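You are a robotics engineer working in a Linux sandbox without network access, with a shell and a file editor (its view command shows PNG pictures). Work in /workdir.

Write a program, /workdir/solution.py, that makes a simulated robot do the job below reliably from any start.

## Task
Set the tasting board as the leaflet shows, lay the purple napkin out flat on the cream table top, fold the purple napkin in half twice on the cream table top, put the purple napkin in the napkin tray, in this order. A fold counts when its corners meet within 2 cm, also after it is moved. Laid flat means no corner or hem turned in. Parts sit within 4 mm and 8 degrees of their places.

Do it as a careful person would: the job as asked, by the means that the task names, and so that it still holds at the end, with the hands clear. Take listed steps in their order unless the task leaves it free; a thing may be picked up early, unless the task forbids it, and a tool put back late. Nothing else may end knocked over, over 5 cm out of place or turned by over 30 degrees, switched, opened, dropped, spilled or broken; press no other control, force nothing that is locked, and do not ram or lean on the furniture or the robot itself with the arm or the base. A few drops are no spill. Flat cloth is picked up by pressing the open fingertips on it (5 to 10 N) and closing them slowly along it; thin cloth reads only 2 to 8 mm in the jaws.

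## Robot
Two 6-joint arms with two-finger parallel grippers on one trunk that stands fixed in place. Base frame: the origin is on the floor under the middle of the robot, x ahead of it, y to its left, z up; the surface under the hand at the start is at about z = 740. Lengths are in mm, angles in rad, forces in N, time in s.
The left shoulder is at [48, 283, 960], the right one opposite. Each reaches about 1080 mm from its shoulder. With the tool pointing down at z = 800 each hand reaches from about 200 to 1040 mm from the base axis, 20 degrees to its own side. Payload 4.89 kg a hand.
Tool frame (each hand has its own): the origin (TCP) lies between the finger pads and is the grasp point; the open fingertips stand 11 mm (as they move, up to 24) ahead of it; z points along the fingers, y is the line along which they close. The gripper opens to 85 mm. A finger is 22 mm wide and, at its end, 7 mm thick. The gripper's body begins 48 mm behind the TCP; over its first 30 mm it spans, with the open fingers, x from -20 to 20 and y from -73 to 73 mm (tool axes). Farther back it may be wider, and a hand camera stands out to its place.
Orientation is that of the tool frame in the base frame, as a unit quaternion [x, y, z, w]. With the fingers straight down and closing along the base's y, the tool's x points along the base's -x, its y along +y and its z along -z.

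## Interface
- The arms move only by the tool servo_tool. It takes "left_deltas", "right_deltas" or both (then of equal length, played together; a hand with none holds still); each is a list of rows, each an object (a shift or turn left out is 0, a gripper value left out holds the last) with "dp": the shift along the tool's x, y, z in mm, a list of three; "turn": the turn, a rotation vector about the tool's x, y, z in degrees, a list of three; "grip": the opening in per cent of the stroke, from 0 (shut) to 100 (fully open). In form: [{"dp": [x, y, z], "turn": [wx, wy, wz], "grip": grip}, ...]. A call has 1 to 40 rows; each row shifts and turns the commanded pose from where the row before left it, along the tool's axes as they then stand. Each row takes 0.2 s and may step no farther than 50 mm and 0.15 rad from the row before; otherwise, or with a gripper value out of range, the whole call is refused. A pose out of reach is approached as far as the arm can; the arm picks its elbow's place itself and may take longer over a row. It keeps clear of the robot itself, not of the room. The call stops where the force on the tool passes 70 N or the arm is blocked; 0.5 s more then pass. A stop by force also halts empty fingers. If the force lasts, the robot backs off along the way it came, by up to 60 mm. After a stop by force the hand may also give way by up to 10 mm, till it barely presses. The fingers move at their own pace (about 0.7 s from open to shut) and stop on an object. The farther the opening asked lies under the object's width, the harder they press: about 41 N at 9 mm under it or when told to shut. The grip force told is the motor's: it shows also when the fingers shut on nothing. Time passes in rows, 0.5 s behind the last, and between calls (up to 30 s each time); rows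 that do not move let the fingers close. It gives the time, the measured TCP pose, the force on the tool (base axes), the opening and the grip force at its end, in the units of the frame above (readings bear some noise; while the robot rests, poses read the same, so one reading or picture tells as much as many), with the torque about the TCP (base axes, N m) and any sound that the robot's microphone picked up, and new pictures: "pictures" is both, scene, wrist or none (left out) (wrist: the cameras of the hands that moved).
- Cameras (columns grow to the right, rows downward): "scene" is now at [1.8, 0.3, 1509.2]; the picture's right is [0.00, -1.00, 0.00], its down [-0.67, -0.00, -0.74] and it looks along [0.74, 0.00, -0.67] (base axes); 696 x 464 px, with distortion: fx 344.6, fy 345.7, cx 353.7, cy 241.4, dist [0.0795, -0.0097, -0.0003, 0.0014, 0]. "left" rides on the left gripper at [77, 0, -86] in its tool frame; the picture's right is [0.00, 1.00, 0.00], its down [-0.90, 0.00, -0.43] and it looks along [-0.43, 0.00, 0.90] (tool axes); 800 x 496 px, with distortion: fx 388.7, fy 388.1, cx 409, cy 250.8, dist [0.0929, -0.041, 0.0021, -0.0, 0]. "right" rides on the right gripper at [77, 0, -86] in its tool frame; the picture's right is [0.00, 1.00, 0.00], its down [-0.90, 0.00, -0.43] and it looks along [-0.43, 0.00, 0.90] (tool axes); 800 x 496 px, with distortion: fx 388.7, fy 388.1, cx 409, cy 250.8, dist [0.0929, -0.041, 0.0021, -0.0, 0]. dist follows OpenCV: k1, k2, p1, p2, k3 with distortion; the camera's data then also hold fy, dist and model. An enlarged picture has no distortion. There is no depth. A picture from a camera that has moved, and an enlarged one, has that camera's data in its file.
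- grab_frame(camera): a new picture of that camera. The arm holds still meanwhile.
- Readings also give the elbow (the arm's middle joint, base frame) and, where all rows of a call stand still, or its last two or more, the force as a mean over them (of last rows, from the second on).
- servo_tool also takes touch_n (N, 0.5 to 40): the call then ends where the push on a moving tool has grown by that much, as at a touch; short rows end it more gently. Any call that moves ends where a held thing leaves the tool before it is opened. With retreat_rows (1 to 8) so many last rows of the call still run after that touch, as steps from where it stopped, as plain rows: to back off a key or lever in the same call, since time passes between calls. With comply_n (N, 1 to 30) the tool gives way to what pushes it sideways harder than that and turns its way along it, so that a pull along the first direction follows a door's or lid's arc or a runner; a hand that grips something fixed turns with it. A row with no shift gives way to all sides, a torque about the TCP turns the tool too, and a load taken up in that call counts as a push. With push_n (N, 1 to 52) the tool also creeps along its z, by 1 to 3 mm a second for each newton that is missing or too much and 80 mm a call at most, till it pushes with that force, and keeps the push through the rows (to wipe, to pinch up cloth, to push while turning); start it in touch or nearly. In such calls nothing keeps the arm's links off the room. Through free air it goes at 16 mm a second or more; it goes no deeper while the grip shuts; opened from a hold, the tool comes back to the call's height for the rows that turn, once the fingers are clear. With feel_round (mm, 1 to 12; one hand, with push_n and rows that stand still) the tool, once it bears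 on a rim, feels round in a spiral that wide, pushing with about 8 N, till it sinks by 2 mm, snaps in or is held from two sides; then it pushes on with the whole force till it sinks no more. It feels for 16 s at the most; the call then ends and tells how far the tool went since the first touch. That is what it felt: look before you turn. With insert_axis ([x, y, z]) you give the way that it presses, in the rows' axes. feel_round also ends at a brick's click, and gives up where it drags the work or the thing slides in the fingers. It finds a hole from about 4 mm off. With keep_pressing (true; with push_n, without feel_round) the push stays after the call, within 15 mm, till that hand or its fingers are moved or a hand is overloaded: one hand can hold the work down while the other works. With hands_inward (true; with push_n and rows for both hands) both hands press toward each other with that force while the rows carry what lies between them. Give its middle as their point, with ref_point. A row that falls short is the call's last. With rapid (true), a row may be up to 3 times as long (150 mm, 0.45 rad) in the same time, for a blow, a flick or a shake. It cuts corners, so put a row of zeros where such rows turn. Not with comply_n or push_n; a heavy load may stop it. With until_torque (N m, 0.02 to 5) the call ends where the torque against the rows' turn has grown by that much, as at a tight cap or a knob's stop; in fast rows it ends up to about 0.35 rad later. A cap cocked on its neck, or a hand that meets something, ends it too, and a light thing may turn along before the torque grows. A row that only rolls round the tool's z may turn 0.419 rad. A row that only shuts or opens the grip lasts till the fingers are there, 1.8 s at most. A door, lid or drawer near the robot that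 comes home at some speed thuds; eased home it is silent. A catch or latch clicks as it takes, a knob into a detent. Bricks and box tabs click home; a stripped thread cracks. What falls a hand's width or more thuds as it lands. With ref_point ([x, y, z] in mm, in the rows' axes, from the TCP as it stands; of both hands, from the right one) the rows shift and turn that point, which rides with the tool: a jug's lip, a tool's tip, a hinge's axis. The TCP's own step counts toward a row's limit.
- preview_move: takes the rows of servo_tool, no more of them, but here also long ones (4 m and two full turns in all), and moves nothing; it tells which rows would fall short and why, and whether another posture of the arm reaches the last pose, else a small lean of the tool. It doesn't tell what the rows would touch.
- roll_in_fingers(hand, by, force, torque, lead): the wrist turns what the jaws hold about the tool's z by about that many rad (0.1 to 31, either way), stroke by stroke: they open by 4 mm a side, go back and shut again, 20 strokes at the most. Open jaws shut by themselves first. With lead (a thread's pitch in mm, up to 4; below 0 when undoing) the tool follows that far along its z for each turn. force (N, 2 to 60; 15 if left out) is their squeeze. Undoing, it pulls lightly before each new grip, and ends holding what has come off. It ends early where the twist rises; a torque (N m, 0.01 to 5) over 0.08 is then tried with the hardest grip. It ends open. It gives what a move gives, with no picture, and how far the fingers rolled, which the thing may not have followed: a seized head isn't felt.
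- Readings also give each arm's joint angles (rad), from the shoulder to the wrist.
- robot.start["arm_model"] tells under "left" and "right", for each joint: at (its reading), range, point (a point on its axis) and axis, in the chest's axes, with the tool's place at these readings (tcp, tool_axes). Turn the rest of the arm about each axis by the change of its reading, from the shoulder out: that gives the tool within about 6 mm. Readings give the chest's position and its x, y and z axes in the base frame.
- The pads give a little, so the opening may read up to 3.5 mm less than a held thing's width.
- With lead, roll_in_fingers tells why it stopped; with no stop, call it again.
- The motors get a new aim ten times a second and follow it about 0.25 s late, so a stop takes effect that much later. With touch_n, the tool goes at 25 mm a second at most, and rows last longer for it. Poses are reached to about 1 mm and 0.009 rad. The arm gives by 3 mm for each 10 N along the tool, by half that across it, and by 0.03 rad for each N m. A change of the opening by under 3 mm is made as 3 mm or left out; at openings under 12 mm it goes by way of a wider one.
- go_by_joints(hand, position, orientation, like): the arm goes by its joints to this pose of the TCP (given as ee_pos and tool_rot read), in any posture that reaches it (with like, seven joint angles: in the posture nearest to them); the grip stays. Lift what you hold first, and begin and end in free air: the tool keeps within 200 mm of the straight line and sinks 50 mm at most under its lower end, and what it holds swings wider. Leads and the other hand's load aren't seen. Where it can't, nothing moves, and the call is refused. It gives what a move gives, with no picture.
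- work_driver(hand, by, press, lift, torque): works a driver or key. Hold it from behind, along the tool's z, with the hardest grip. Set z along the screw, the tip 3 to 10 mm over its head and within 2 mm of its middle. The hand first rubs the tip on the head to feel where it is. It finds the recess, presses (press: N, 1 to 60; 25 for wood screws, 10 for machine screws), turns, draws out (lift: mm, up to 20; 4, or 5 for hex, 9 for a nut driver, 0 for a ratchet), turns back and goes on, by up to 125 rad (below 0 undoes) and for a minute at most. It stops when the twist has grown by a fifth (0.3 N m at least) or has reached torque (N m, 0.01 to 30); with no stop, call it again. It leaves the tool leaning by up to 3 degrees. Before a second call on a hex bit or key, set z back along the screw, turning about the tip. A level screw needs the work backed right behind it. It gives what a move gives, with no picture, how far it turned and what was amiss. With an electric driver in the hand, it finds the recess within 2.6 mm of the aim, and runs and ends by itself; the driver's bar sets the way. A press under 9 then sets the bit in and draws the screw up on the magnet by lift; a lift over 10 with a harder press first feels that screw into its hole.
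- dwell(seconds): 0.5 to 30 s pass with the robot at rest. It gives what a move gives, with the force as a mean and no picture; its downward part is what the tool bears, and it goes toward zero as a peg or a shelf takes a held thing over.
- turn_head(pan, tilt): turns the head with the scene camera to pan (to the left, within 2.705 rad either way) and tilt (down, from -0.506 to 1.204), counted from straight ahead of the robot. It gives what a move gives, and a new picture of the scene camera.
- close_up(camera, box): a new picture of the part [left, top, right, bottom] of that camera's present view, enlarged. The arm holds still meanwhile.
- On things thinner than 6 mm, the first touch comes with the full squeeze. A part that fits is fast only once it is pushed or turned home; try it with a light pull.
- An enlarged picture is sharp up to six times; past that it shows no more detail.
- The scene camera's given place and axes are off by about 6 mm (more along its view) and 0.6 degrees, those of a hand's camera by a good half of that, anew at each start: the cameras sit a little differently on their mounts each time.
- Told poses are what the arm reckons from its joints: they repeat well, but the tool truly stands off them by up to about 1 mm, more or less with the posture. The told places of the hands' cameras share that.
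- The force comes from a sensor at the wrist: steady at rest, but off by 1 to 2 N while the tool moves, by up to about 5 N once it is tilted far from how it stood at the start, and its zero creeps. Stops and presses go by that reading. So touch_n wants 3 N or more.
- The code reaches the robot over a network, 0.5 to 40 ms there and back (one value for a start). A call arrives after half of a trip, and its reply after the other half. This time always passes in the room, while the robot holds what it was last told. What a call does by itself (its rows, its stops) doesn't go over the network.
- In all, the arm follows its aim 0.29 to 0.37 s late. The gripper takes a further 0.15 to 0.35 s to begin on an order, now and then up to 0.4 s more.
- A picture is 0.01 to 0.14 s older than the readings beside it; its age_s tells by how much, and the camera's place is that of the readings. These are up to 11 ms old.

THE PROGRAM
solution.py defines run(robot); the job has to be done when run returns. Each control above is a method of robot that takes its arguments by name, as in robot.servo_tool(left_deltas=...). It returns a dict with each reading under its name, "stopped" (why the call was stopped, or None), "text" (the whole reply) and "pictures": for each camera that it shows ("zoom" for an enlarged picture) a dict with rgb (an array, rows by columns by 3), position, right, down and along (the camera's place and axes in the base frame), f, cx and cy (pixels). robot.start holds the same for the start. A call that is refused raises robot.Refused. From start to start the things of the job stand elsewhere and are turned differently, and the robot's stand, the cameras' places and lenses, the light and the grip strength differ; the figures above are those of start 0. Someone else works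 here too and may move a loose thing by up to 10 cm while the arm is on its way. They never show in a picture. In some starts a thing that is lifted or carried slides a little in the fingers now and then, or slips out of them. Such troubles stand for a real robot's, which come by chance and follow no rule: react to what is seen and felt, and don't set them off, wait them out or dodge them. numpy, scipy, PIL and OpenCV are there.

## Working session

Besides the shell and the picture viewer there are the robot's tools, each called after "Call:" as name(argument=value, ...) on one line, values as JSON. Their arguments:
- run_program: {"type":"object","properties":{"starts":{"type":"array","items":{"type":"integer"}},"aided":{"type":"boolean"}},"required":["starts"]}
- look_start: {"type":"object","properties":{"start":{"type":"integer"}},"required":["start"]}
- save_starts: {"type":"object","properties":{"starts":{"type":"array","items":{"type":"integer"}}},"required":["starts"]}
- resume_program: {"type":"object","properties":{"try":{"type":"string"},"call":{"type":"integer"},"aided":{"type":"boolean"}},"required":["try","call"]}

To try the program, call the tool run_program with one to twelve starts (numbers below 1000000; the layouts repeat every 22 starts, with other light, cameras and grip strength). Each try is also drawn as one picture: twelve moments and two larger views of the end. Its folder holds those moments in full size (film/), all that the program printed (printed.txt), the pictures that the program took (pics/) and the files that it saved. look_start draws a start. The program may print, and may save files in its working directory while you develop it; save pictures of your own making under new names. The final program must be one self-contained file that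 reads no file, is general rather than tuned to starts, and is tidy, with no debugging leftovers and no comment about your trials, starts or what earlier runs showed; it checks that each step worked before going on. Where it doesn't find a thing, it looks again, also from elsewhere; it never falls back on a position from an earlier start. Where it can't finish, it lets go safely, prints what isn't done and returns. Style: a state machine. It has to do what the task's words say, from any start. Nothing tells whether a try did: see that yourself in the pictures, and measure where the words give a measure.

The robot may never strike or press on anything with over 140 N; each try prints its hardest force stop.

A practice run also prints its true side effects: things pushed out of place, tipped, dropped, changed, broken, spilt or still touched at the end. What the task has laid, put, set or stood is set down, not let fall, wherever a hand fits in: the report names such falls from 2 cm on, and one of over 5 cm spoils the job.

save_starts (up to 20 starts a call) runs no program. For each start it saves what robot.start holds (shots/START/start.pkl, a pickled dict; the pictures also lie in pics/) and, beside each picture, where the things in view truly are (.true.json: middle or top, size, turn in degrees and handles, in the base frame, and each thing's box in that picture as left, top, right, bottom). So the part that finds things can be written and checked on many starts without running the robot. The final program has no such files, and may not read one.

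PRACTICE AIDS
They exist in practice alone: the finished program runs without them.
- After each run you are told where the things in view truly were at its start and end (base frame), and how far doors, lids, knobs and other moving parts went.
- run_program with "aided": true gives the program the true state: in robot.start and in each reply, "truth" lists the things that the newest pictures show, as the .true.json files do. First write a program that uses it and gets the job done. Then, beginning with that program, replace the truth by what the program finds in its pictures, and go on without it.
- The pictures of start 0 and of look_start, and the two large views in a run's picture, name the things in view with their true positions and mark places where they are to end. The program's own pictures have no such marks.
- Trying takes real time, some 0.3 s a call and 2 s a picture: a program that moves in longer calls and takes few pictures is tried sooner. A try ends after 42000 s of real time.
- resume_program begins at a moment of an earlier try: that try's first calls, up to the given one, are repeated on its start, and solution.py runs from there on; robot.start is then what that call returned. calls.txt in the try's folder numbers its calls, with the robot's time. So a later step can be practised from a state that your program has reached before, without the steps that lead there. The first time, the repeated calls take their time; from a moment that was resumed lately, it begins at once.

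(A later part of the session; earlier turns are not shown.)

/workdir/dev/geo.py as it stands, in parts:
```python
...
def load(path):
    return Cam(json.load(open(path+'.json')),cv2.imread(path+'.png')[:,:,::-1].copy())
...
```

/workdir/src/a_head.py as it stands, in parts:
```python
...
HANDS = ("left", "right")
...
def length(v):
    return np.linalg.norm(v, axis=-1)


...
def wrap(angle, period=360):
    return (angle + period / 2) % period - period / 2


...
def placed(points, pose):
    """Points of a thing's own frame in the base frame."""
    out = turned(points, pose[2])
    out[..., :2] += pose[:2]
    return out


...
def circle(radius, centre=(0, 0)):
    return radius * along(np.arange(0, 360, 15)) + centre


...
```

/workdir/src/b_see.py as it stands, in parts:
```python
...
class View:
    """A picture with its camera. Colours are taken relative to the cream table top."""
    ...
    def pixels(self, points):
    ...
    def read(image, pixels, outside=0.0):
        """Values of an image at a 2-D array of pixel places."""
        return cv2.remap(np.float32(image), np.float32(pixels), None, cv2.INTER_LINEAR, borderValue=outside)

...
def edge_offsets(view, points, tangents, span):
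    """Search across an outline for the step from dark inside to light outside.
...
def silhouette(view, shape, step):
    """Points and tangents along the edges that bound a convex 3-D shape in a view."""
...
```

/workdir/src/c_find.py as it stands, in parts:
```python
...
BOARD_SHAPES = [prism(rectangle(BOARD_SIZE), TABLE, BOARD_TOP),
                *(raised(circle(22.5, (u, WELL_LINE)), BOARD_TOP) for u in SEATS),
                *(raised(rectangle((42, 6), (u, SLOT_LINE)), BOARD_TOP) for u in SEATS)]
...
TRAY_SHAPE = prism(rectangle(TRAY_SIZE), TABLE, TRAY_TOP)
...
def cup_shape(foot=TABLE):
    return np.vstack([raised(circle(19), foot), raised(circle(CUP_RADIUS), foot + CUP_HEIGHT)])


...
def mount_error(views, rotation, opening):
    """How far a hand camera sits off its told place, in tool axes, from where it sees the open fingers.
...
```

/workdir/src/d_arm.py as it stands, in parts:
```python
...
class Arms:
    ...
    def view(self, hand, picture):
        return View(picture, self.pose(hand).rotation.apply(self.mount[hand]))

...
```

```bash
cd /workdir; ls runs | tail -30; cat dev/t_find.py dev/layouts.py dev/t_fing2.py; cat dev/base1.py dev/cl9.py
```

```text
015_start193
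015_start215
015_start39
015_start61
015_start83
016_start105
016_start127
016_start149
016_start17
016_start171
016_start193
016_start215
016_start39
016_start61
016_start83
017_start0
017_start2
018_start0
019_start118
019_start142
019_start168
019_start191
019_start216
019_start221
019_start24
019_start254
019_start271
019_start47
019_start70
019_start94
import sys,pickle,json,time
exec(''.join(open('/workdir/src/'+f).read() for f in('a_head.py','b_see.py','c_find.py')))
sys.path.insert(0,'/workdir/dev'); from layouts import truth
np.set_printoptions(precision=1,suppress=True,linewidth=200)
def start(i): return pickle.load(open(f'/workdir/shots/{i}/start.pkl','rb'))
def pic(path):
    d=json.load(open(path+'.json')); d['rgb']=cv2.imread(path+'.png')[:,:,::-1].copy(); return d
def draw(view,items,k=1):
    im=np.uint8(np.clip(view.rgb[...,::-1]*200,0,255)).copy(); im[view.hidden>0]//=2; im=cv2.resize(im,None,fx=k,fy=k,interpolation=cv2.INTER_CUBIC)
    for shapes,pose in items:
      for s in shapes:
        p,t=silhouette(view,placed(s,pose[:3]),3)
        for q in (view.pixels(p)+.5)*k-.5: cv2.circle(im,tuple(np.int32(np.round(q)).tolist()),0,(0,255,0),-1)
    return im
def err(T,name,p,per=360):
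    if p is None: return 'None'
    c=[t for t in T if t['name']==name and 'centre' in t]
    if not c: return '?'
    t=min(c,key=lambda t:length(np.array(t['centre'][:2])-p[:2]))
    return str(np.r_[p[:2]-t['centre'][:2],[wrap(p[2]-t['yaw'],per)] if len(p)>2 else []])
if __name__=='__main__':
  v=View(pic('/workdir/runs/002_start0/pics/001_zoom')); c=find_plan(v); print(c.tolist(),read_plan(v,c))
  for i in range(20):
    S=start(i); T=truth(i); t0=time.time()
    V={h:View(S['pictures'][h]) for h in S['pictures']}
    E={h:mount_error([V[h]],Rotation.from_quat(S[h+'_tool_rot']),S[h+'_grip_width']) for h in HANDS}
    vs=[V['scene']]; tb=find_table(vs); b=find_board(vs,tb); tr=find_tray(vs,tb); ho=find_holder(vs,tb,b)
    print(i,E['left'],E['right'],'table',tb[:2],[t['top'][1] for t in T if t['name']=='cream table top'][:1],'B',err(T,'tasting board',b),'T',err(T,'napkin tray',tr,90),'H',err(T,'sign holder',ho),round(time.time()-t0,1))
import json,numpy as np,cv2
def truth(i):
    out=[]
    for c in('scene','left','right'):
        for t in json.load(open(f'/workdir/shots/{i}/pics/000_{c}.true.json'))['things']:
            t={k:v for k,v in t.items() if k!='box'}
            if t not in out: out.append(t)
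    return out
def rect(c,s,yaw):
    a=np.radians(yaw); ex=np.array([np.cos(a),np.sin(a)]); ey=np.array([-ex[1],ex[0]])
    return np.array([np.array(c[:2])+ex*u*s[0]/2+ey*v*s[1]/2 for u,v in((1,1),(1,-1),(-1,-1),(-1,1))])
if __name__=='__main__':
    ims=[]
    for i in range(20):
        im=np.full((200,480,3),255,np.uint8); P=lambda p:np.int32(np.round(np.stack([(800-np.asarray(p)[...,1])*0.3,(1180-np.asarray(p)[...,0])*0.3],-1)))
        for t in truth(i):
            if t['name']=='tasting cup': cv2.circle(im,tuple(P(t['centre']).tolist()),7,(0,0,255),-1)
            elif 'corners' in t:
                cv2.polylines(im,[P(t['corners'])],True,(160,0,160),1)
            else: cv2.polylines(im,[P(rect(t.get('centre',t.get('top')),t['size'],t['yaw']))],True,(0,0,0),1)
        for s in(420,-420):
            cv2.circle(im,tuple(P([60,s]).tolist()),int(905*.3),(0,180,0),1); cv2.circle(im,tuple(P([60,s]).tolist()),int(1045*.3),(255,180,0),1)
        cv2.putText(im,str(i),(2,20),0,.7,(0,0,0),2); ims.append(im)
    cv2.imwrite('/workdir/pics/a.png',np.vstack([np.hstack(ims[i:i+4]) for i in range(0,20,4)]))
from t_fing import *
V=[]
for i in range(20):
    S=start(i)
    for h in HANDS:
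        R=Rotation.from_quat(S[h+'_tool_rot']); v=View(S['pictures'][h]); o=R.inv().apply(v.origin-S[h+'_ee_pos']); v.origin=np.array([77.,0,-86]); v.axes=R.inv().apply(v.axes); v.hidden[:]=0; v.hidden[470:]=1; V.append(v)
def run(hx,yi,yo,tip,show=False):
    sh=[prism(rectangle((2*hx,yo-yi),(0,s*(yi+yo)/2)),-40,tip) for s in(1,-1)]
    F=[max((fit([v],sh,(x,y,0),spans=(4,3,2,1,.6,.5),free=(1,1,1,0),step=1.0) for x,y in((0,0),(4,0),(-4,0))),key=lambda f:f.support) for v in V]
    P=np.array([f.pose for f in F]); print((hx,yi,yo,tip),np.round(P.mean(0),2),np.round(P.std(0),2),round(np.mean([f.support for f in F]),3),round(np.min([f.support for f in F]),3))
    if show:
        cv2.imwrite('/workdir/pics/a.png',np.vstack([draw(V[k],sh,F[k].pose,2)[560:,250:1400] for k in(0,1,24)]))
for tip in(5,7,9): run(11,42.5,49.5,tip)
run(9,42.5,49.5,11); run(10,42.5,50,9); run(11,42.5,50,7,True)
import time
import numpy as np, cv2
from scipy.spatial.transform import Rotation as Rot
DOWN = Rot.from_quat([0,1,0,0])
SH={'left':np.array([60,420.]),'right':np.array([60,-420.])}
T0=time.time()
LOG=open('log.txt','w')
def log(*a): print(*a,file=LOG,flush=True)
log('begin',time.strftime('%H:%M:%S'))
def unit(v): v=np.asarray(v,float); return v/np.linalg.norm(v)
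def az(v): return np.degrees(np.arctan2(v[1],v[0]))
def wrap(a,m=360): return (a+m/2)%m-m/2
def down(yaw=0.0,tilt=0.0,toward=None):
    t=np.radians(yaw if toward is None else toward)
    return Rot.from_rotvec(np.radians(tilt)*np.array([np.sin(t),-np.cos(t),0]))*Rot.from_euler('z',yaw,degrees=True)*DOWN
def need_tilt(h,p):
    d=np.linalg.norm(np.asarray(p)[:2]-SH[h])
    for t in range(0,60):
        a=np.radians(t)
        if np.hypot(d-242*np.sin(a)-100*np.cos(a),p[2]+242*np.cos(a)-100*np.sin(a)-960)<805: break
    return t
def reach(h,p,yaw): return down(yaw,need_tilt(h,p),az(np.asarray(p)[:2]-SH[h]))
class Bot:
    def __init__(s,robot):
        s.r=robot; s.last=robot.start; s.cmd={h:s.pose(h) for h in SH}
    def pose(s,h): return np.array(s.last[h+'_ee_pos']),Rot.from_quat(s.last[h+'_tool_rot'])
    def call(s,rows,**kw):
        s.last=s.r.servo_tool(**{h+'_deltas':r for h,r in rows.items()},**kw)
        L=s.last
        log('t %.1f w %.0f'%(L['time_s'],time.time()-T0),*['%s %s F%s w%.1f g%.0f'%(h[0],L[h+'_ee_pos'],L[h+'_force'],L[h+'_grip_width'],L[h+'_grasp_force']) for h in rows],(L['stopped'] or '')[:50],[l[:120] for l in L['text'].split('\n') if 'reach' in l or 'clear' in l or 'short' in l] or '')
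        return L
    def go(s,paths,step=48,grip=None,**kw):
        """paths: hand -> list of (p,R)"""
        rows={h:[] for h in paths}
        for k in range(len(next(iter(paths.values())))):
            n=1; tg={}
            for h in paths:
                p0,R0=s.cmd[h]; p1,R1=paths[h][k]; p1=np.array(p1,float); R1=R0 if R1 is None else R1
                rv=(R0.inv()*R1).as_rotvec(); tg[h]=(p1,R1,rv)
                n=max(n,int(np.ceil(max(np.linalg.norm(p1-p0)/step,np.linalg.norm(rv)/0.145))))
            for h in paths:
                p0,R0=s.cmd[h]; p1,R1,rv=tg[h]
                for i in range(n):
                    row={'dp':(R0*Rot.from_rotvec(rv*i/n)).inv().apply((p1-p0)/n).tolist(),'turn':np.degrees(rv/n).tolist()}
                    if grip is not None: row['grip']=grip/0.85
                    rows[h].append(row)
                s.cmd[h]=(p1,R1)
        N=len(next(iter(rows.values())))
        for i in range(0,N,40):
            k=dict(kw)
            if i+40<N: k.pop('pictures',None)
            s.call({h:r[i:i+40] for h,r in rows.items()},**k)
        for h in paths:
            p,R=s.pose(h)
            if np.linalg.norm(p-s.cmd[h][0])>3 or (R.inv()*s.cmd[h][1]).magnitude()>0.03: s.cmd[h]=(p,R)
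        return s.last
    def move(s,h,p,R=None,**kw): return s.go({h:[(p,R)]},**kw)
    def truth(s,name):
        for t in s.last.get('truth',[]):
            if t['name']==name: return t
    def nap(s,tag=''):
        t=s.truth('purple napkin'); log('   NAP',tag,t and (t['own_corners'],t['lies_open'],t['top_z'])); return t and np.array(t['own_corners'])
    def pinch(s,spots,op=34,push=7,n=6,zc=741):
        """spots: hand -> (xy, yaw)"""
        paths={}
        for h,(xy,yaw) in spots.items():
            R=reach(h,[xy[0],xy[1],830],yaw); a=R.apply([0,0,1]); tip=np.array([xy[0],xy[1],zc])
            paths[h]=[(tip-24*a+[0,0,75],R),(tip-24*a+[0,0,8],R)]
        s.go(paths,grip=op)
        n=s.n; push=s.push
        s.call({h:[{}]*4+[{'dp':[0.02*(-1)**i,0,0],'grip':op/.85*(1-(i+1)/n)} for i in range(n)]+[{'dp':[0.02*(-1)**i,0,0]} for i in range(4)] for h in spots},push_n=push,pictures='wrist')
        for h in spots:
            p,R=s.pose(h); s.cmd[h]=(p+s.cmd[h][1].apply([0,0,4]),s.cmd[h][1])
        s.go({h:[(s.cmd[h][0]+[0,0,8],None),(s.cmd[h][0]+[0,0,30],None)] for h in spots},step=8)
        return {h:s.last[h+'_grip_width']>0.4 for h in spots}
    def release(s,hands,op=40,up=70):
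        s.call({h:[{'dp':[0,0,-.1],'grip':op/.85*(i+1)/3} for i in range(3)]+[{}] for h in hands})
        s.go({h:[(s.cmd[h][0]+[0,0,20],None),(s.cmd[h][0]+[0,0,up],None)] for h in hands},step=25)
PARK={'left':([560,380,1000],down(0)),'right':([560,-380,1000],down(0))}
SG={'left':1,'right':-1}
X=np.array([1.,0]); Y=np.array([0,1.])
def look(b,xy,tag):
    b.go({'right':[PARK['right']],'left':[([xy[0]-50,xy[1]+40,1020],down(0))]},grip=85,pictures='wrist')
    return b.nap(tag)
def cyaw(d,pref): return pref+wrap(az(d)+90-pref,180)
def tipat(xy,z,R): return (np.array([xy[0],xy[1],z])-24*R.apply([0,0,1]),R)
def P(h,xy,z,yaw): return tipat(xy,z,reach(h,[xy[0],xy[1],z+24],yaw))
def rot2(v,a): a=np.radians(a); return np.array([v[0]*np.cos(a)-v[1]*np.sin(a),v[0]*np.sin(a)+v[1]*np.cos(a)])
def tip(b,h): p,R=b.pose(h); return p+24*R.apply([0,0,1])
def I(a): return np.round(a).astype(int).tolist()
def zoom(b,h,p,half=45):
    pic=b.last['pictures'].get(h) or b.r.grab_frame(camera=h)['pictures'][h]
    v=np.asarray(p)-pic['position']; z=v@pic['along']; u=pic['cx']+pic['f']*(v@pic['right'])/z; w=pic['cy']+pic['f']*(v@pic['down'])/z; r=half*pic['f']/z
    H,W=pic['rgb'].shape[:2]
    try: b.r.close_up(camera=h,box=[int(max(0,u-r*1.5)),int(max(0,w-r)),int(min(W,u+r*1.5)),int(min(H,w+r))])
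    except Exception as e: log('zoom',e)

def pinch(b,spots,V,lift=25):
    paths={}; rows={}; yaws={}; push=V['push']; steps=V['steps']
    for h,s in spots.items():
        yaws[h]=cyaw(s['n'],s['pref']); R=down(yaws[h],s['tl'],az(s['n'])); op=s['op']
        paths[h]=[tipat(s['c'],800,R),tipat(s['c'],747-max(0,op-45)*.15,R)]
        seq=list(np.linspace(op,13,steps+1))+[0]
        sh=[0]+[s.get('k',0)*(w0-w1) for w0,w1 in zip(seq,seq[1:])]; seq=seq[1:]+[0]
        rows[h]=[{'grip':op/.85}]*2+[{'dp':(R.inv().apply([*(s['n']*(q+.02)),0])*[1,1,0]).tolist(),'grip':w1/.85} for q,w1 in zip(sh,seq)]+[{'dp':[0.02*(-1)**i,0,0]} for i in range(3)]
    b.call({h:[{'grip':s['op']/.85}] for h,s in spots.items()})
    b.go(paths)
    b.call(rows,push_n=push)
    if b.last['stopped']: b.call({h:[{'dp':[0.02*(-1)**i,0,0],'grip':0} for i in range(5)] for h in spots},push_n=push)
    for h in spots:
        p,R=b.pose(h); b.cmd[h]=(p+b.cmd[h][1].apply([0,0,.3*push]),b.cmd[h][1])
    st=[h for h in spots if b.last[h+'_grip_width']>7]
    if st:
        log('STALL',st); b.go({h:[tipat(tip(b,h),742,b.cmd[h][1])] for h in st},grip=15); b.call({h:[{'grip':0}] for h in st})
    b.go({h:[tipat(tip(b,h),745,b.cmd[h][1]),tipat(tip(b,h),741+lift,b.cmd[h][1])] for h in spots},step=10,pictures='wrist'); b.nap('pinched')
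    return yaws,{h:b.last[h+'_grip_width'] for h in spots}

def release(b,ns,mode,op=34):
    rows={}
    for h,n in ns.items():
        R=b.cmd[h][1]; q=(R.inv().apply([*(-n*(op/8 if mode in(1,2) else .02)),0])*[1,1,0]).tolist()
        rows[h]=[{}]*(2 if mode>=2 else 0)+[{'dp':[.02,0,0],'grip':14/.85}]+[{'dp':q,'grip':min(op,14+7*(i+1))/.85} for i in range(4)]+[{}]
    b.call(rows,**({'push_n':4} if mode>=2 else {}))
    for h in ns: b.cmd[h]=(b.pose(h)[0],b.cmd[h][1])
    b.go({h:[(b.cmd[h][0]+[0,0,15],None),(b.cmd[h][0]+[0,0,70],None)] for h in ns},step=20,pictures='wrist'); b.nap('released')
def put_back(b,ns):
    b.go({h:[tipat(tip(b,h),746,b.cmd[h][1])] for h in ns}); release(b,ns,0)
def edge(c,n,pref,a,tl=1.2,k=.5): return dict(c=c[:2]+n*(a-8)/2,n=n,pref=pref,op=a+8,tl=tl,k=k)
def stack(C,n,pref,a,tl):
    m=C[:,:2].mean(0); al=(C[:,:2]-m)@n
    return edge(m+n*al.min(),n,pref,min(a+np.ptp(al),60),tl)
def stretch(b,yaw,z,most):
    t={h:tip(b,h)[:2] for h in SH}; u=unit(t['left']-t['right']); m=(t['left']+t['right'])/2
    b.go({h:[P(h,m+SG[h]*u*most/2,z,yaw[h])] for h in SH},step=3,touch_n=3)
    w=np.linalg.norm(tip(b,'left')-tip(b,'right'))/2; log('STRETCH',round(2*w)); return w-3
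def rel(b,C,h,i,d): v=C[i]-tip(b,h); return I([v[:2]@d,v[:2]@rot2(d,90),v[2]])
def lay(b,my,V):
    yaw={}; ns={}
    for h,i in(('right',2),('left',3)):
        for k in range(4):
            C=b.nap(); d=unit(np.array(b.truth('purple napkin')['centre'][:2])-C[i,:2])
            y,w=pinch(b,{h:edge(C[i],d,az(d)-SG[h]*90,32)},V); e=rel(b,b.nap(),h,i,d); log('FIRST',h,k,w[h],e)
            if 7>w[h]>1.2 and np.linalg.norm(e)<30: yaw[h]=y[h]+wrap(-SG[h]*45-az(d)); ns[h]=rot2(X,-SG[h]*45); break
            put_back(b,{h:d})
        else: return False
    b.go({h:[(b.cmd[h][0]+[0,0,70],None),P(h,[780,my+SG[h]*115],1040,yaw[h]),P(h,[880,my+SG[h]*115],1040,yaw[h])] for h in SH},step=35)
    w=stretch(b,yaw,1040,280)
    b.go({h:[P(h,[975,my+SG[h]*w],1035,yaw[h])] for h in SH},step=12); b.r.dwell(seconds=1.5); b.call({h:[{}] for h in SH},pictures='scene'); b.nap('hung')
    b.go({h:[P(h,[x,my+SG[h]*w],z,yaw[h]) for x,z in [(975,1020),(875,985),(685,810),(645,775),(640,746),(622,745)]] for h in SH},step=20,pictures='wrist'); b.nap('laid')
    log('AIM flat',*[I(tip(b,h)) for h in SH]); release(b,ns,V['rel'])
    return True
def vlay(b,yaw,ns,d0,d,mid,w,pairs,V,tag,z1):
    turn=wrap(az(d)-az(d0)); t={h:tip(b,h)[:2] for h in SH}; m=(t['left']+t['right'])/2; u0=unit(t['left']-t['right']); w0=np.linalg.norm(t['left']-t['right'])/2
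    u=rot2(d,90); u=u*np.sign(u@rot2(u0,turn)); tu=wrap(az(u)-az(u0))
    b.go({h:[P(h,m-d0*60+SG[h]*u0*w0,840,yaw[h]),P(h,m-d0*110+SG[h]*u0*w0,1035,yaw[h])] for h in SH},step=30)
    w=stretch(b,yaw,1035,w); m=m-d0*110
    b.go({h:[P(h,m+(mid+d*120-m)*f+SG[h]*rot2(u0,tu*f)*w,1035,yaw[h]+turn*f) for f in np.linspace(0,1,7)] for h in SH},step=20)
    yaw={h:yaw[h]+turn for h in SH}; ns={h:rot2(ns[h],turn) for h in SH}
    b.r.dwell(seconds=1.5); b.call({h:[{}] for h in SH},pictures='scene'); b.nap(tag+' hung')
    b.go({h:[P(h,mid+d*s+SG[h]*u*w,z,yaw[h]) for s,z in [(120,1022),(20,985),(-125,868),(-90,864)]] for h in SH},step=20,pictures='wrist'); C=b.nap(tag+' back')
    for stage in range(2):
        aim={h:C[pairs[h],:2].mean(0)-d*(16 if len(pairs)==2 else 26) for h in pairs}
        if len(aim)==1: c=aim['right']+u*(14+w)
        else: c=(aim['left']+aim['right'])/2; u=unit(aim['left']-aim['right'])
        way=[(-85,848),(-35,800)] if stage==0 else [(-6,772),(-6,z1+1),(0,z1)]
        b.go({h:[P(h,c+d*s+SG[h]*u*w,z,yaw[h]) for s,z in way] for h in SH},step=15,pictures='wrist'); C=b.nap(tag+' over')
    log('AIM',tag,*[I(tip(b,h)) for h in SH])
    release(b,ns,V['rel'])
def slide(b,moves,push):
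    """moves: hand -> (xy, shift, yaw)"""
    b.call({h:[{'grip':0}] for h in moves})
    b.go({h:[P(h,c,800,y),P(h,c,750,y)] for h,(c,e,y) in moves.items()})
    b.call({h:[{}]*2+[{'dp':(b.cmd[h][1].inv().apply([*(e/4),0])*[1,1,0]).tolist()}]*4+[{}] for h,(c,e,y) in moves.items()},push_n=push)
    for h in moves: b.cmd[h]=(b.pose(h)[0],b.cmd[h][1])
    b.go({h:[(b.cmd[h][0]+[0,0,12],None),(b.cmd[h][0]+[0,0,70],None)] for h in moves},step=20,pictures='wrist')
def errs(C,pairs): return [round(float(np.linalg.norm(C[i,:2]-C[j,:2]))) for i,j in pairs]
def run(robot):
    b=Bot(robot)
    T={263.6:'26 0 12 3 0',339.2:'26 2 12 3 1',291.4:'26 0 16 3 1',347.2:'26 3 16 6 0',275.3:'32 0 12 6 0',287.9:'32 2 16 3 0',340.2:'32 0 16 6 1',324.9:'32 3 12 6 1',350.2:'22 0 16 3 0',360.0:'22 2 16 6 1'}
    t=T.get(round(robot.start['pictures']['scene']['f'],1),'28 0 14 4 0').split(); V=dict(a=int(t[0]),rel=int(t[1]),push=int(t[2]),steps=4,sl=int(t[3]),stow=int(t[4])); log('VAR',t); print(*t,end=': ')
    my=45
    if not lay(b,my,V): return
    C=look(b,[760,my],'flat'); op=b.truth('purple napkin')['lies_open']; e=errs(C,((0,1),(1,2),(2,3),(3,0))); print('flat',op,e,end=' ')
    if op<.88: return
    for k in range(3):
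        C=b.nap(); ns={'left':unit((C[2]-C[0])[:2]),'right':unit((C[3]-C[1])[:2])}
        yaw,w=pinch(b,{'left':edge(C[0],ns['left'],-45,V['a']+3*k),'right':edge(C[1],ns['right'],45,V['a']+3*k)},V)
        C=b.nap(); log('P1',w,rel(b,C,'left',0,ns['left']),rel(b,C,'right',1,ns['right']))
        if min(w.values())>1.2 and max(w.values())<7: break
        put_back(b,ns)
    else: return
    vlay(b,yaw,ns,X,-Y,np.array([752.,my+10]),282,{'left':[3],'right':[2]},V,'fold1',747)
    C=look(b,[740,my],'fold1'); print('f1',I(C[0]-C[3]),I(C[1]-C[2]),end=' ')
    if max(errs(C,((0,3),(1,2))))>45: return
    for k in range(2):
        C=b.nap(); mv={h:(C[i,:2]+n*28,(C[j]-C[i])[:2],y) for h,i,j,n,y in(('left',0,3,unit(Y-X),-90),('right',1,2,unit(X+Y),45)) if errs(C,[(i,j)])[0]>4}
        if not mv: break
        if 'left' not in mv: b.go({'left':[PARK['left']]})
        slide(b,mv,V['sl']); C1=b.nap('slid'); log('SLIDE',{h:I(m[1]) for h,m in mv.items()},I(C1-C))
    C=look(b,[740,my],'fixed'); print('fx',I(C[0]-C[3]),I(C[1]-C[2]),end=' '); zoom(b,'left',C[1])
    for k in range(3):
        C=b.nap(); n=unit((C[0]+C[3]-C[1]-C[2])[:2]); u=rot2(n,90); dg=unit(n+u); ns={'right':dg,'left':n}
        yaw,w=pinch(b,{'right':stack(C[1:3],dg,135,V['a']+4,1.8),'left':edge(C[1:3,:2].mean(0)+u*128,n,-90,V['a']+2,1.8)},V)
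        C=b.nap(); log('P2',w,rel(b,C,'right',1,dg),rel(b,C,'right',2,dg))
        if min(w.values())>1.2 and max(w.values())<7 and C[1:3,2].min()>752: break
        put_back(b,ns)
    else: return
    vlay(b,yaw,ns,-n,-X,np.array([750.,my]),125,{'right':[0,3]},V,'fold2',750)
    C=look(b,[740,my],'fold2'); print('f2',I(C-C.mean(0)),end=' ')
    zoom(b,'left',C.mean(0))
    if np.ptp(C[:,:2],axis=0).max()>50: return
    tc=np.array([768.,345]); h='left'; L=185; dg=unit(X+Y)
    if V['stow']==0: n=dg; sp=stack(C,n,-45,34,2.5)
    else: n=-dg; sp=edge(C[:,:2].mean(0)+dg*203,n,-45,46,2.5)
    d=rot2(-n,8)
    yaw,w=pinch(b,{h:sp},V); C=b.nap(); log('P4',w,[rel(b,C,h,i,n) for i in range(4)])
    if w[h]<1.2: return
    y=yaw[h]+8
    b.go({h:[P(h,tip(b,h)[:2]+n*90,740+L+50,yaw[h]),P(h,tc-d*115,740+L+50,y)]},step=15); b.r.dwell(seconds=1); b.call({h:[{}]},pictures='scene'); b.nap('stow hung')
    b.go({h:[P(h,tc+d*s,z,y) for s,z in[(-115,745+L+10),(-70,745+L-18),(55,795),(85,754)]]},step=15,pictures='wrist'); b.nap('stow held')
    release(b,{h:-d},0,30)
    C=look(b,tc,'stow'); print('st',I(C-C.mean(0))); zoom(b,'left',C.mean(0))
    log('end',time.strftime('%H:%M:%S'))
```

```bash
cd /workdir; python3 - <<'E'
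import pickle
R=pickle.load(open('runs/019_start47/rec.pkl','rb'))
print(len(R))
for r in R[:14]: print(r['n'],r['cams'],[t['name'] for t in r.get('truth',[])][:20])
print(R[3].keys())
for t in R[3]['truth']: print(t)
E
ls runs/019_start47/pics | head -40; cat runs/019_start47/pics/002_left.json; grep -n "STATE" runs/019_start47/log.txt | head -30
```

```text
44
0 ['scene', 'right', 'left'] ['tasting board', 'tasting cup', 'name sign', 'tasting cup', 'name sign', 'tasting cup', 'name sign', 'tasting cup', 'name sign', 'purple napkin', 'cream table top', 'napkin tray', 'sign holder', 'napkin tray']
3 ['left'] ['tasting board', 'tasting cup', 'name sign', 'tasting cup', 'name sign', 'tasting cup', 'name sign', 'tasting cup', 'name sign', 'purple napkin', 'cream table top', 'napkin tray', 'napkin tray', 'sign holder']
5 ['left'] ['tasting board', 'tasting cup', 'name sign', 'tasting cup', 'name sign', 'tasting cup', 'name sign', 'tasting cup', 'name sign', 'purple napkin', 'cream table top', 'napkin tray', 'napkin tray', 'sign holder']
7 ['left'] ['tasting board', 'tasting cup', 'name sign', 'tasting cup', 'name sign', 'tasting cup', 'name sign', 'tasting cup', 'name sign', 'purple napkin', 'cream table top', 'napkin tray', 'napkin tray', 'sign holder']
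9 ['left'] ['tasting board', 'tasting cup', 'name sign', 'tasting cup', 'name sign', 'tasting cup', 'name sign', 'tasting cup', 'name sign', 'purple napkin', 'cream table top', 'napkin tray', 'napkin tray', 'sign holder']
12 ['right'] ['tasting board', 'tasting cup', 'name sign', 'tasting cup', 'name sign', 'tasting cup', 'name sign', 'tasting cup', 'name sign', 'purple napkin', 'cream table top', 'napkin tray', 'sign holder', 'napkin tray']
14 ['right'] ['tasting board', 'tasting cup', 'name sign', 'tasting cup', 'name sign', 'tasting cup', 'name sign', 'tasting cup', 'name sign', 'purple napkin', 'cream table top', 'napkin tray', 'sign holder', 'napkin tray']
16 ['right'] ['tasting board', 'tasting cup', 'name sign', 'tasting cup', 'name sign', 'tasting cup', 'name sign', 'tasting cup', 'name sign', 'purple napkin', 'cream table top', 'napkin tray', 'sign holder', 'napkin tray']
18 ['right'] ['tasting board', 'tasting cup', 'name sign', 'tasting cup', 'name sign', 'tasting cup', 'name sign', 'tasting cup', 'name sign', 'purple napkin', 'cream table top', 'napkin tray', 'sign holder', 'napkin tray']
20 ['scene'] ['tasting board', 'tasting cup', 'name sign', 'tasting cup', 'name sign', 'tasting cup', 'name sign', 'tasting cup', 'name sign', 'purple napkin', 'cream table top', 'napkin tray', 'napkin tray', 'sign holder']
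21 ['zoom'] ['tasting board', 'tasting cup', 'name sign', 'tasting cup', 'name sign', 'tasting cup', 'name sign', 'tasting cup', 'name sign', 'purple napkin', 'cream table top', 'napkin tray', 'napkin tray', 'sign holder']
22 ['zoom'] ['tasting board', 'tasting cup', 'name sign', 'tasting cup', 'name sign', 'tasting cup', 'name sign', 'tasting cup', 'name sign', 'purple napkin', 'cream table top', 'napkin tray', 'napkin tray', 'sign holder']
24 ['right'] ['tasting board', 'tasting cup', 'name sign', 'tasting cup', 'name sign', 'tasting cup', 'name sign', 'tasting cup', 'name sign', 'purple napkin', 'cream table top', 'napkin tray', 'sign holder', 'napkin tray', 'leaflet']
34 ['right'] ['tasting board', 'tasting cup', 'name sign', 'tasting cup', 'name sign', 'tasting cup', 'name sign', 'tasting cup', 'name sign', 'purple napkin', 'cream table top', 'napkin tray', 'sign holder', 'napkin tray']
dict_keys(['n', 'cams', 'stopped', 'time_s', 'left_ee_pos', 'left_tool_rot', 'left_force', 'left_mean force', 'left_torque', 'left_grip_width', 'left_grasp_force', 'left_joint angles', 'left_elbow', 'right_ee_pos', 'right_tool_rot', 'right_force', 'right_mean force', 'right_torque', 'right_grip_width', 'right_grasp_force', 'right_joint angles', 'right_elbow', "left joints allow a turn about the tool's z of", 'chest position', 'chest axes', 'head pan, tilt', 'truth'])
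{'name': 'tasting board', 'centre': [1030.0, -213.0, 751.0], 'size': [300.0, 90.0, 22.0], 'yaw': -118.0, 'tilt': 0, 'foot_top_z': [740.0, 762.0]}
{'name': 'tasting cup', 'centre': [659.0, -472.0, 759.0], 'size': [48.0, 48.0, 38.0], 'yaw': -136.0, 'tilt': 0, 'foot_top_z': [740.0, 778.0]}
{'name': 'name sign', 'centre': [847.0, -300.0, 778.0], 'size': [40.0, 5.0, 60.0], 'yaw': -86.0, 'tilt': 0, 'foot_top_z': [748.0, 808.0]}
{'name': 'tasting cup', 'centre': [637.0, -111.0, 759.0], 'size': [48.0, 48.0, 38.0], 'yaw': 147.0, 'tilt': 0, 'foot_top_z': [740.0, 778.0]}
{'name': 'name sign', 'centre': [851.0, -360.0, 778.0], 'size': [40.0, 5.0, 60.0], 'yaw': -86.0, 'tilt': 0, 'foot_top_z': [748.0, 808.0]}
{'name': 'tasting cup', 'centre': [713.0, -226.0, 759.0], 'size': [48.0, 48.0, 38.0], 'yaw': -52.0, 'tilt': 0, 'foot_top_z': [740.0, 778.0]}
{'name': 'name sign', 'centre': [838.0, -180.0, 778.0], 'size': [40.0, 5.0, 60.0], 'yaw': -86.0, 'tilt': 0, 'foot_top_z': [748.0, 808.0]}
{'name': 'tasting cup', 'centre': [752.0, -135.0, 759.0], 'size': [48.0, 48.0, 38.0], 'yaw': 81.0, 'tilt': 0, 'foot_top_z': [740.0, 778.0]}
{'name': 'name sign', 'centre': [843.0, -240.0, 778.0], 'size': [40.0, 5.0, 60.0], 'yaw': -86.0, 'tilt': 0, 'foot_top_z': [748.0, 808.0]}
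{'name': 'purple napkin', 'centre': [746.0, 69.0, 755.0], 'corners': [[825.0, -7.0, 741.0], [863.0, 94.0, 741.0], [678.0, 194.0, 741.0], [624.0, 26.0, 743.0]], 'top_z': 803.0, 'own_corners': [[863.0, 94.0, 741.0], [825.0, -7.0, 741.0], [693.0, -44.0, 742.0], [678.0, 194.0, 741.0]], 'lies_open': 0.4}
{'name': 'cream table top', 'top': [860.0, 0.0, 740.0], 'size': [1320.0, 560.0], 'yaw': -90.0}
{'name': 'napkin tray', 'top': [844.0, 321.0, 745.0], 'size': [200.0, 200.0], 'yaw': -116.0}
{'name': 'napkin tray', 'centre': [844.0, 321.0, 750.0], 'size': [210.0, 210.0, 20.0], 'yaw': -116.0, 'tilt': 0, 'foot_top_z': [740.0, 760.0]}
{'name': 'sign holder', 'centre': [845.0, -270.0, 748.0], 'size': [240.0, 50.0, 16.0], 'yaw': -86.0, 'tilt': 0, 'foot_top_z': [740.0, 756.0]}
000_left.json
000_left.png
000_right.json
000_right.png
000_scene.json
000_scene.png
003_left.json
003_left.png
006_left.json
006_left.png
008_left.json
008_left.png
011_left.json
011_left.png
015_right.json
015_right.png
017_right.json
017_right.png
020_right.json
020_right.png
022_right.json
022_right.png
025_scene.json
025_scene.png
026_zoom.json
026_zoom.png
027_zoom.json
027_zoom.png
029_right.json
029_right.png
042_right.json
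042_right.png
045_right.json
045_right.png
054_right.json
054_right.png
063_right.json
063_right.png
071_right.json
071_right.png
1:STATE survey
23:STATE read_leaflet
31:STATE next_on_board
32:STATE clear_place
33:STATE fetch_board
47:STATE next_on_board
48:STATE set_sign
69:STATE next_on_board
70:STATE set_sign
85:STATE next_on_board
86:STATE set_sign
101:STATE next_on_board
102:STATE set_sign
117:STATE next_on_board
118:STATE set_cup
125:STATE survey
146:STATE next_on_board
147:STATE set_cup
161:STATE next_on_board
162:STATE set_cup
176:STATE next_on_board
177:STATE set_cup
191:STATE next_on_board
192:STATE set_cup
206:STATE next_on_board
207:STATE check_board
210:STATE make_roomcat: runs/019_start47/pics/002_left.json: No such file or directory
```

```bash
cd /workdir; cat > dev/runs.py <<'E'
import sys,pickle,json,time,glob,os
exec(''.join(open('/workdir/src/'+f).read() for f in('a_head.py','b_see.py','c_find.py','d_arm.py')))
np.set_printoptions(precision=1,suppress=True,linewidth=200)
def pic(path):
    d=json.load(open(path+'.json')); d['rgb']=cv2.imread(path+'.png')[:,:,::-1].copy(); return d
def load(run):
    run='/workdir/runs/'+run
    R=pickle.load(open(run+'/rec.pkl','rb')); files=sorted(glob.glob(run+'/pics/*.png'),key=lambda f:int(os.path.basename(f).split('_')[0]))
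    groups={}
    for f in files: groups.setdefault(int(os.path.basename(f).split('_')[0]),[]).append(f[:-4])
    G=[groups[k] for k in sorted(groups)]
    assert len(G)==len(R),(len(G),len(R))
    out=[]
    for r,g in zip(R,G):
        for f in g: out.append(dict(r,cam=f.split('_')[-1],file=f))
    return out
def rot(r): return Rotation.from_quat(r[r['cam']+'_tool_rot'])
def draw(view,items,k=1):
    im=np.uint8(np.clip(view.rgb[...,::-1]*200,0,255)).copy(); im[view.hidden>0]//=2; im=cv2.resize(im,None,fx=k,fy=k,interpolation=cv2.INTER_CUBIC)
    for shapes,pose in items:
      if pose is None: continue
      pose=np.r_[pose,0]
      for s in shapes:
        p,t=silhouette(view,placed(s,pose[:3]),3)
        for q in (view.pixels(p)+.5)*k-.5: cv2.circle(im,tuple(np.int32(np.round(q)).tolist()),0,(0,255,0),-1)
    return im
def errv(T,name,p,per=360):
    if p is None: return None
    c=[t for t in T if t['name']==name and 'centre' in t]
    if not c: return None
    t=min(c,key=lambda t:length(np.array(t['centre'][:2])-p[:2]))
    return np.r_[p[:2]-t['centre'][:2],[wrap(p[2]-t['yaw'],per)] if len(p)>2 else []]
RUNS=['018_start0']+sorted(os.path.basename(f) for f in glob.glob('/workdir/runs/019_*'))
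E
cd dev; python3 - <<'E'
from runs import *
ims=[]
for run in RUNS:
    L=load(run)
    for h in HANDS:
        S=[r for r in L[3:] if r['cam']==h][:4]
        V=[View(pic(r['file'])) for r in S]
        print(run,h,mount_error(V,rot(S[-1]),S[-1][h+'_grip_width']))
        m=np.max([v.light for v in V],0); ims.append(np.uint8(np.clip(m[300:,130:700]*200,0,255)))
cv2.imwrite('../pics/a.png',np.vstack([np.hstack(ims[i:i+3]) for i in range(0,15,3)]))
E
```

```text
018_start0 left [1.8 2.9 7.8]
018_start0 right [ 0.8 -1.2 -6.3]
019_start118 left [-0.8 -2.3  3.7]
019_start118 right [ 0.7 -3.3  7.9]
019_start142 left [ 5.2  0.8 -1.1]
019_start142 right [ 1.6  2.4 -1.4]
019_start168 left [ 0.9  1.5 -0.3]
019_start168 right [ 1.4  2.1 -3.3]
019_start191 left [-0.5  2.2 -2. ]
019_start191 right [-1.1  0.   6.5]
019_start216 left [-1.5 -1.7  2.1]
019_start216 right [ 2.8  0.5 -0.4]
019_start221 left [-1.8  2.4 -5.7]
019_start221 right [ 3.4  2.8 -2.6]
019_start24 left [-6.6 -0.6  4.9]
019_start24 right [ 1.1 -0.3 -2.7]
019_start254 left [-0.9  1.2  4.2]
019_start254 right [-1.8 -0.  -4.5]
019_start271 left [ 2.6  1.6 -5.3]
019_start271 right [-2.8 -1.1  3.5]
019_start47 left [ 4.2 -2.3  0. ]
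019_start47 right None
019_start70 left [-2.   2.6 -0.3]
019_start70 right [-1.4 -3.2 -3.2]
019_start94 left [-0.4  1.3  4.9]
019_start94 right [ 0.  -1.8 -2.8]
```

View /workdir/pics/a.png

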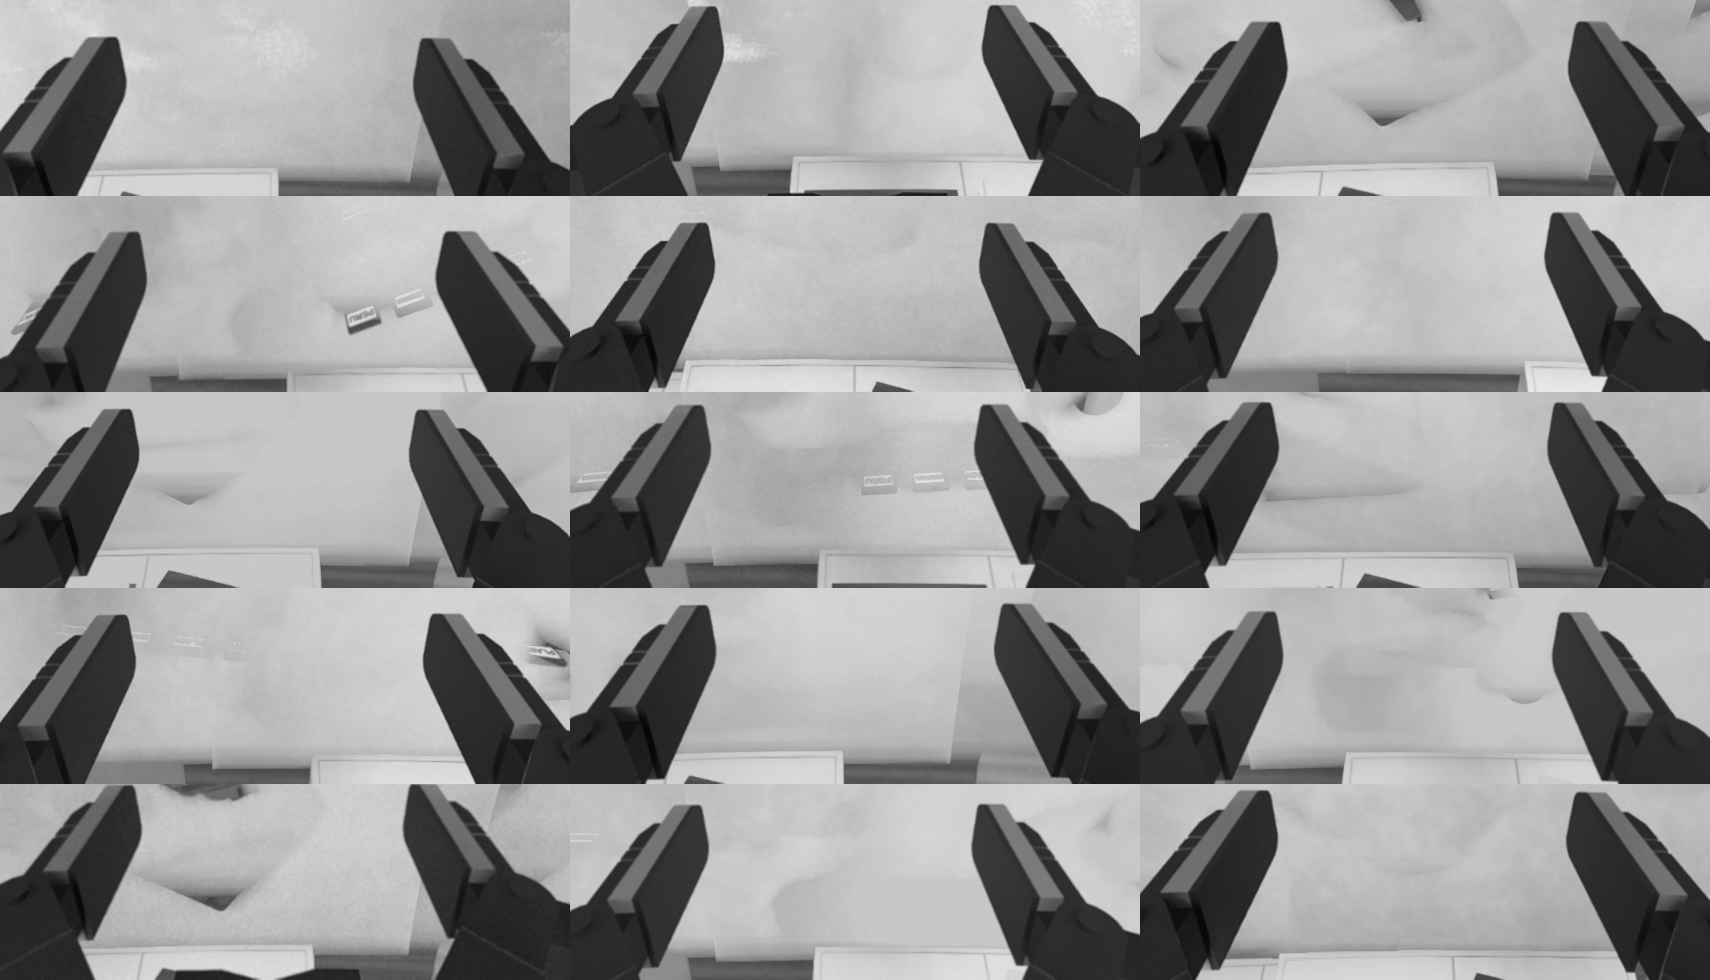

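```bash
cd /workdir/dev; cat > t_mount.py <<'E'
from runs import *
def true_mount(L,h,e0):
    S=[r for r in L[3:] if r['cam']==h]
    V=[View(pic(r['file'])) for r in S]; O=[(v.origin.copy(),v.axes.copy()) for v in V]
    x=np.r_[e0,0,0,0.]
    def setv(v,o,r,x):
        R=rot(r); v.origin=o[0]+R.apply(x[:3]); v.axes=Rotation.from_rotvec(R.apply(np.radians(x[3:]))).apply(o[1])
    for span in(6,4,2.5,2,1.5,1.5):
        A=[];b=[]
        for v,o,r in zip(V,O,S):
            setv(v,o,r,x); sh=[]
            for t in r['truth']:
                if 'centre' not in t or t.get('tilt',0)>1: continue
                p=np.r_[t['centre'][:2],t.get('yaw',0)]
                if t['name']=='tasting board' and t['centre'][2]<752: sh+=[placed(s,p) for s in BOARD_SHAPES[:1]]
                if t['name']=='napkin tray': sh+=[placed(TRAY_SHAPE,p)]
                if t['name']=='tasting cup' and t['centre'][2]<760: sh+=[placed(cup_shape(),p)]
            if not sh: continue
            P,T=(np.vstack(q) for q in zip(*[silhouette(v,s,4) for s in sh]))
            n,off,sc,vis,f=edge_offsets(v,P,T,span); p0=v.pixels(P); J=[]
            for k in range(6):
                setv(v,o,r,x+np.eye(6)[k]*.1); J.append(((v.pixels(P)-p0)*n).sum(1)*10/sc)
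            A.append(np.array(J).T[f]); b.append((off/sc)[f])
        A=np.vstack(A); b=np.concatenate(b); d=np.zeros(6)
        for tol in np.geomspace(span,span/3,6):
            W=A.T/(1+((b-A@d)/tol)**2)**2; d=np.linalg.solve(W@A+np.diag([.1,.1,.1,5,5,5]),W@b)
        x+=d
    return x,np.median(abs(b-A@d))
out={}
for run in RUNS:
    L=load(run)
    for h in HANDS:
        S=[r for r in L[3:] if r['cam']==h][:4]
        e=mount_error([View(pic(r['file'])) for r in S],rot(S[-1]),S[-1][h+'_grip_width'])
        x,m=true_mount(L,h,np.zeros(3) if e is None else e); out[run,h]=(e,x)
        eff=x[:3]+np.cross(np.radians(x[3:]),[-77,0,97])
        print(run,h,e,x[:3],np.round(x[3:],2).tolist(),'diff',None if e is None else eff-e,round(m,2),flush=True)
pickle.dump(out,open('mounts.pkl','wb'))
E
time python3 t_mount.py
```

```text
018_start0 left [1.8 2.9 7.8] [1.9 2.7 5.9] [0.07, 0.09, -0.21] diff [ 0.2 -0.1 -1.8] 0.53
018_start0 right [ 0.8 -1.2 -6.3] [ 1.6 -0.1 -5.7] [-0.06, -0.25, 0.18] diff [0.4 0.9 0.3] 0.61
019_start118 left [-0.8 -2.3  3.7] [ 2.4 -5.3  2.5] [-0.23, -0.41, -0.12] diff [ 2.5 -2.4 -1.7] 0.61
019_start118 right [ 0.7 -3.3  7.9] [ 0.8 -4.4  8.4] [-0.4, 0.09, -0.29] diff [ 0.3 -0.1  0.7] 0.55
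019_start142 left [ 5.2  0.8 -1.1] [ 5.6  1.7 -2.3] [-0.03, -0.14, -0.03] diff [ 0.2  1.  -1.3] 0.53
019_start142 right [ 1.6  2.4 -1.4] [ 3.1  2.4 -0.9] [-0.31, 0.19, -0.31] diff [1.8 0.9 0.7] 0.48
019_start168 left [ 0.9  1.5 -0.3] [-0.9  4.4 -2.1] [0.31, -0.08, 0.09] diff [-2.   2.3 -1.9] 0.56
019_start168 right [ 1.4  2.1 -3.3] [ 1.5  1.4 -2.7] [-0.47, -0.18, -0.26] diff [-0.2  0.5  0.4] 0.62
019_start191 left [-0.5  2.2 -2. ] [ 0.8 -0.4 -3.5] [-0.02, 0.05, -0.06] diff [ 1.3 -2.5 -1.4] 0.67
019_start191 right [-1.1  0.   6.5] [-1.8 -0.4  6.7] [-0.25, 0.22, 0.16] diff [-0.4 -0.2  0.5] 0.28
019_start216 left [-1.5 -1.7  2.1] [-1.6 -2.4 -0.9] [-0.22, 0.02, 0.28] diff [-0.1 -0.8 -3. ] 0.49
019_start216 right [ 2.8  0.5 -0.4] [2.8 0.5 1.7] [0.06, 0.06, -0.11] diff [ 0.1 -0.   2.1] 0.61
019_start221 left [-1.8  2.4 -5.7] [-2.4  2.6 -8.2] [-0.17, 0.15, 0.23] diff [-0.3  0.2 -2.4] 0.58
019_start221 right [ 3.4  2.8 -2.6] [ 4.2  2.9 -2.4] [-0.16, 0.07, 0.12] diff [0.9 0.2 0.3] 0.48
019_start24 left [-6.6 -0.6  4.9] [-7.1 -1.3  2.9] [-0.04, 0.13, -0.33] diff [-0.3 -0.2 -1.9] 0.47
019_start24 right [ 1.1 -0.3 -2.7] [ 2.  -0.1 -2.3] [-0.23, -0.22, -0.0] diff [0.6 0.6 0.2] 0.57
019_start254 left [-0.9  1.2  4.2] [-0.   0.8  1.7] [0.22, 0.02, -0.14] diff [ 1.  -0.6 -2.5] 0.67
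019_start254 right [-1.8 -0.  -4.5] [-1.8  0.1 -4.5] [-0.16, -0.09, -0.07] diff [-0.1  0.5 -0.1] 0.56
019_start271 left [ 2.6  1.6 -5.3] [ 2.7 -0.1 -7.8] [-0.05, 0.12, -0.18] diff [ 0.3 -1.3 -2.3] 0.72
019_start271 right [-2.8 -1.1  3.5] [-2.5 -0.5  5. ] [0.28, -0.27, 0.27] diff [-0.1 -0.1  1.2] 0.49
019_start47 left [ 4.2 -2.3  0. ] [ 6.8 -6.6 -0.1] [-0.27, -0.28, 0.18] diff [ 2.1 -4.1 -0.5] 0.9
019_start47 right None [-0.7 -0.8 -1.1] [-0.13, -0.74, -0.01] diff None 0.58
019_start70 left [-2.   2.6 -0.3] [-0.2  1.6 -3.7] [-0.15, -0.18, -0.02] diff [ 1.4 -0.8 -3.7] 0.48
019_start70 right [-1.4 -3.2 -3.2] [-0.5 -3.9 -2.2] [0.22, -0.1, -0.43] diff [ 0.8 -0.5  0.8] 0.58
019_start94 left [-0.4  1.3  4.9] [-1.9  2.   2.7] [-0.13, 0.23, 0.11] diff [-1.1  0.8 -2. ] 0.42
019_start94 right [ 0.  -1.8 -2.8] [ 0.3 -1.1 -1.4] [-0.18, -0.1, -0.15] diff [0.1 1.3 1.3] 0.86
real	0m54.229s
user	0m51.766s
sys	0m2.473s
```

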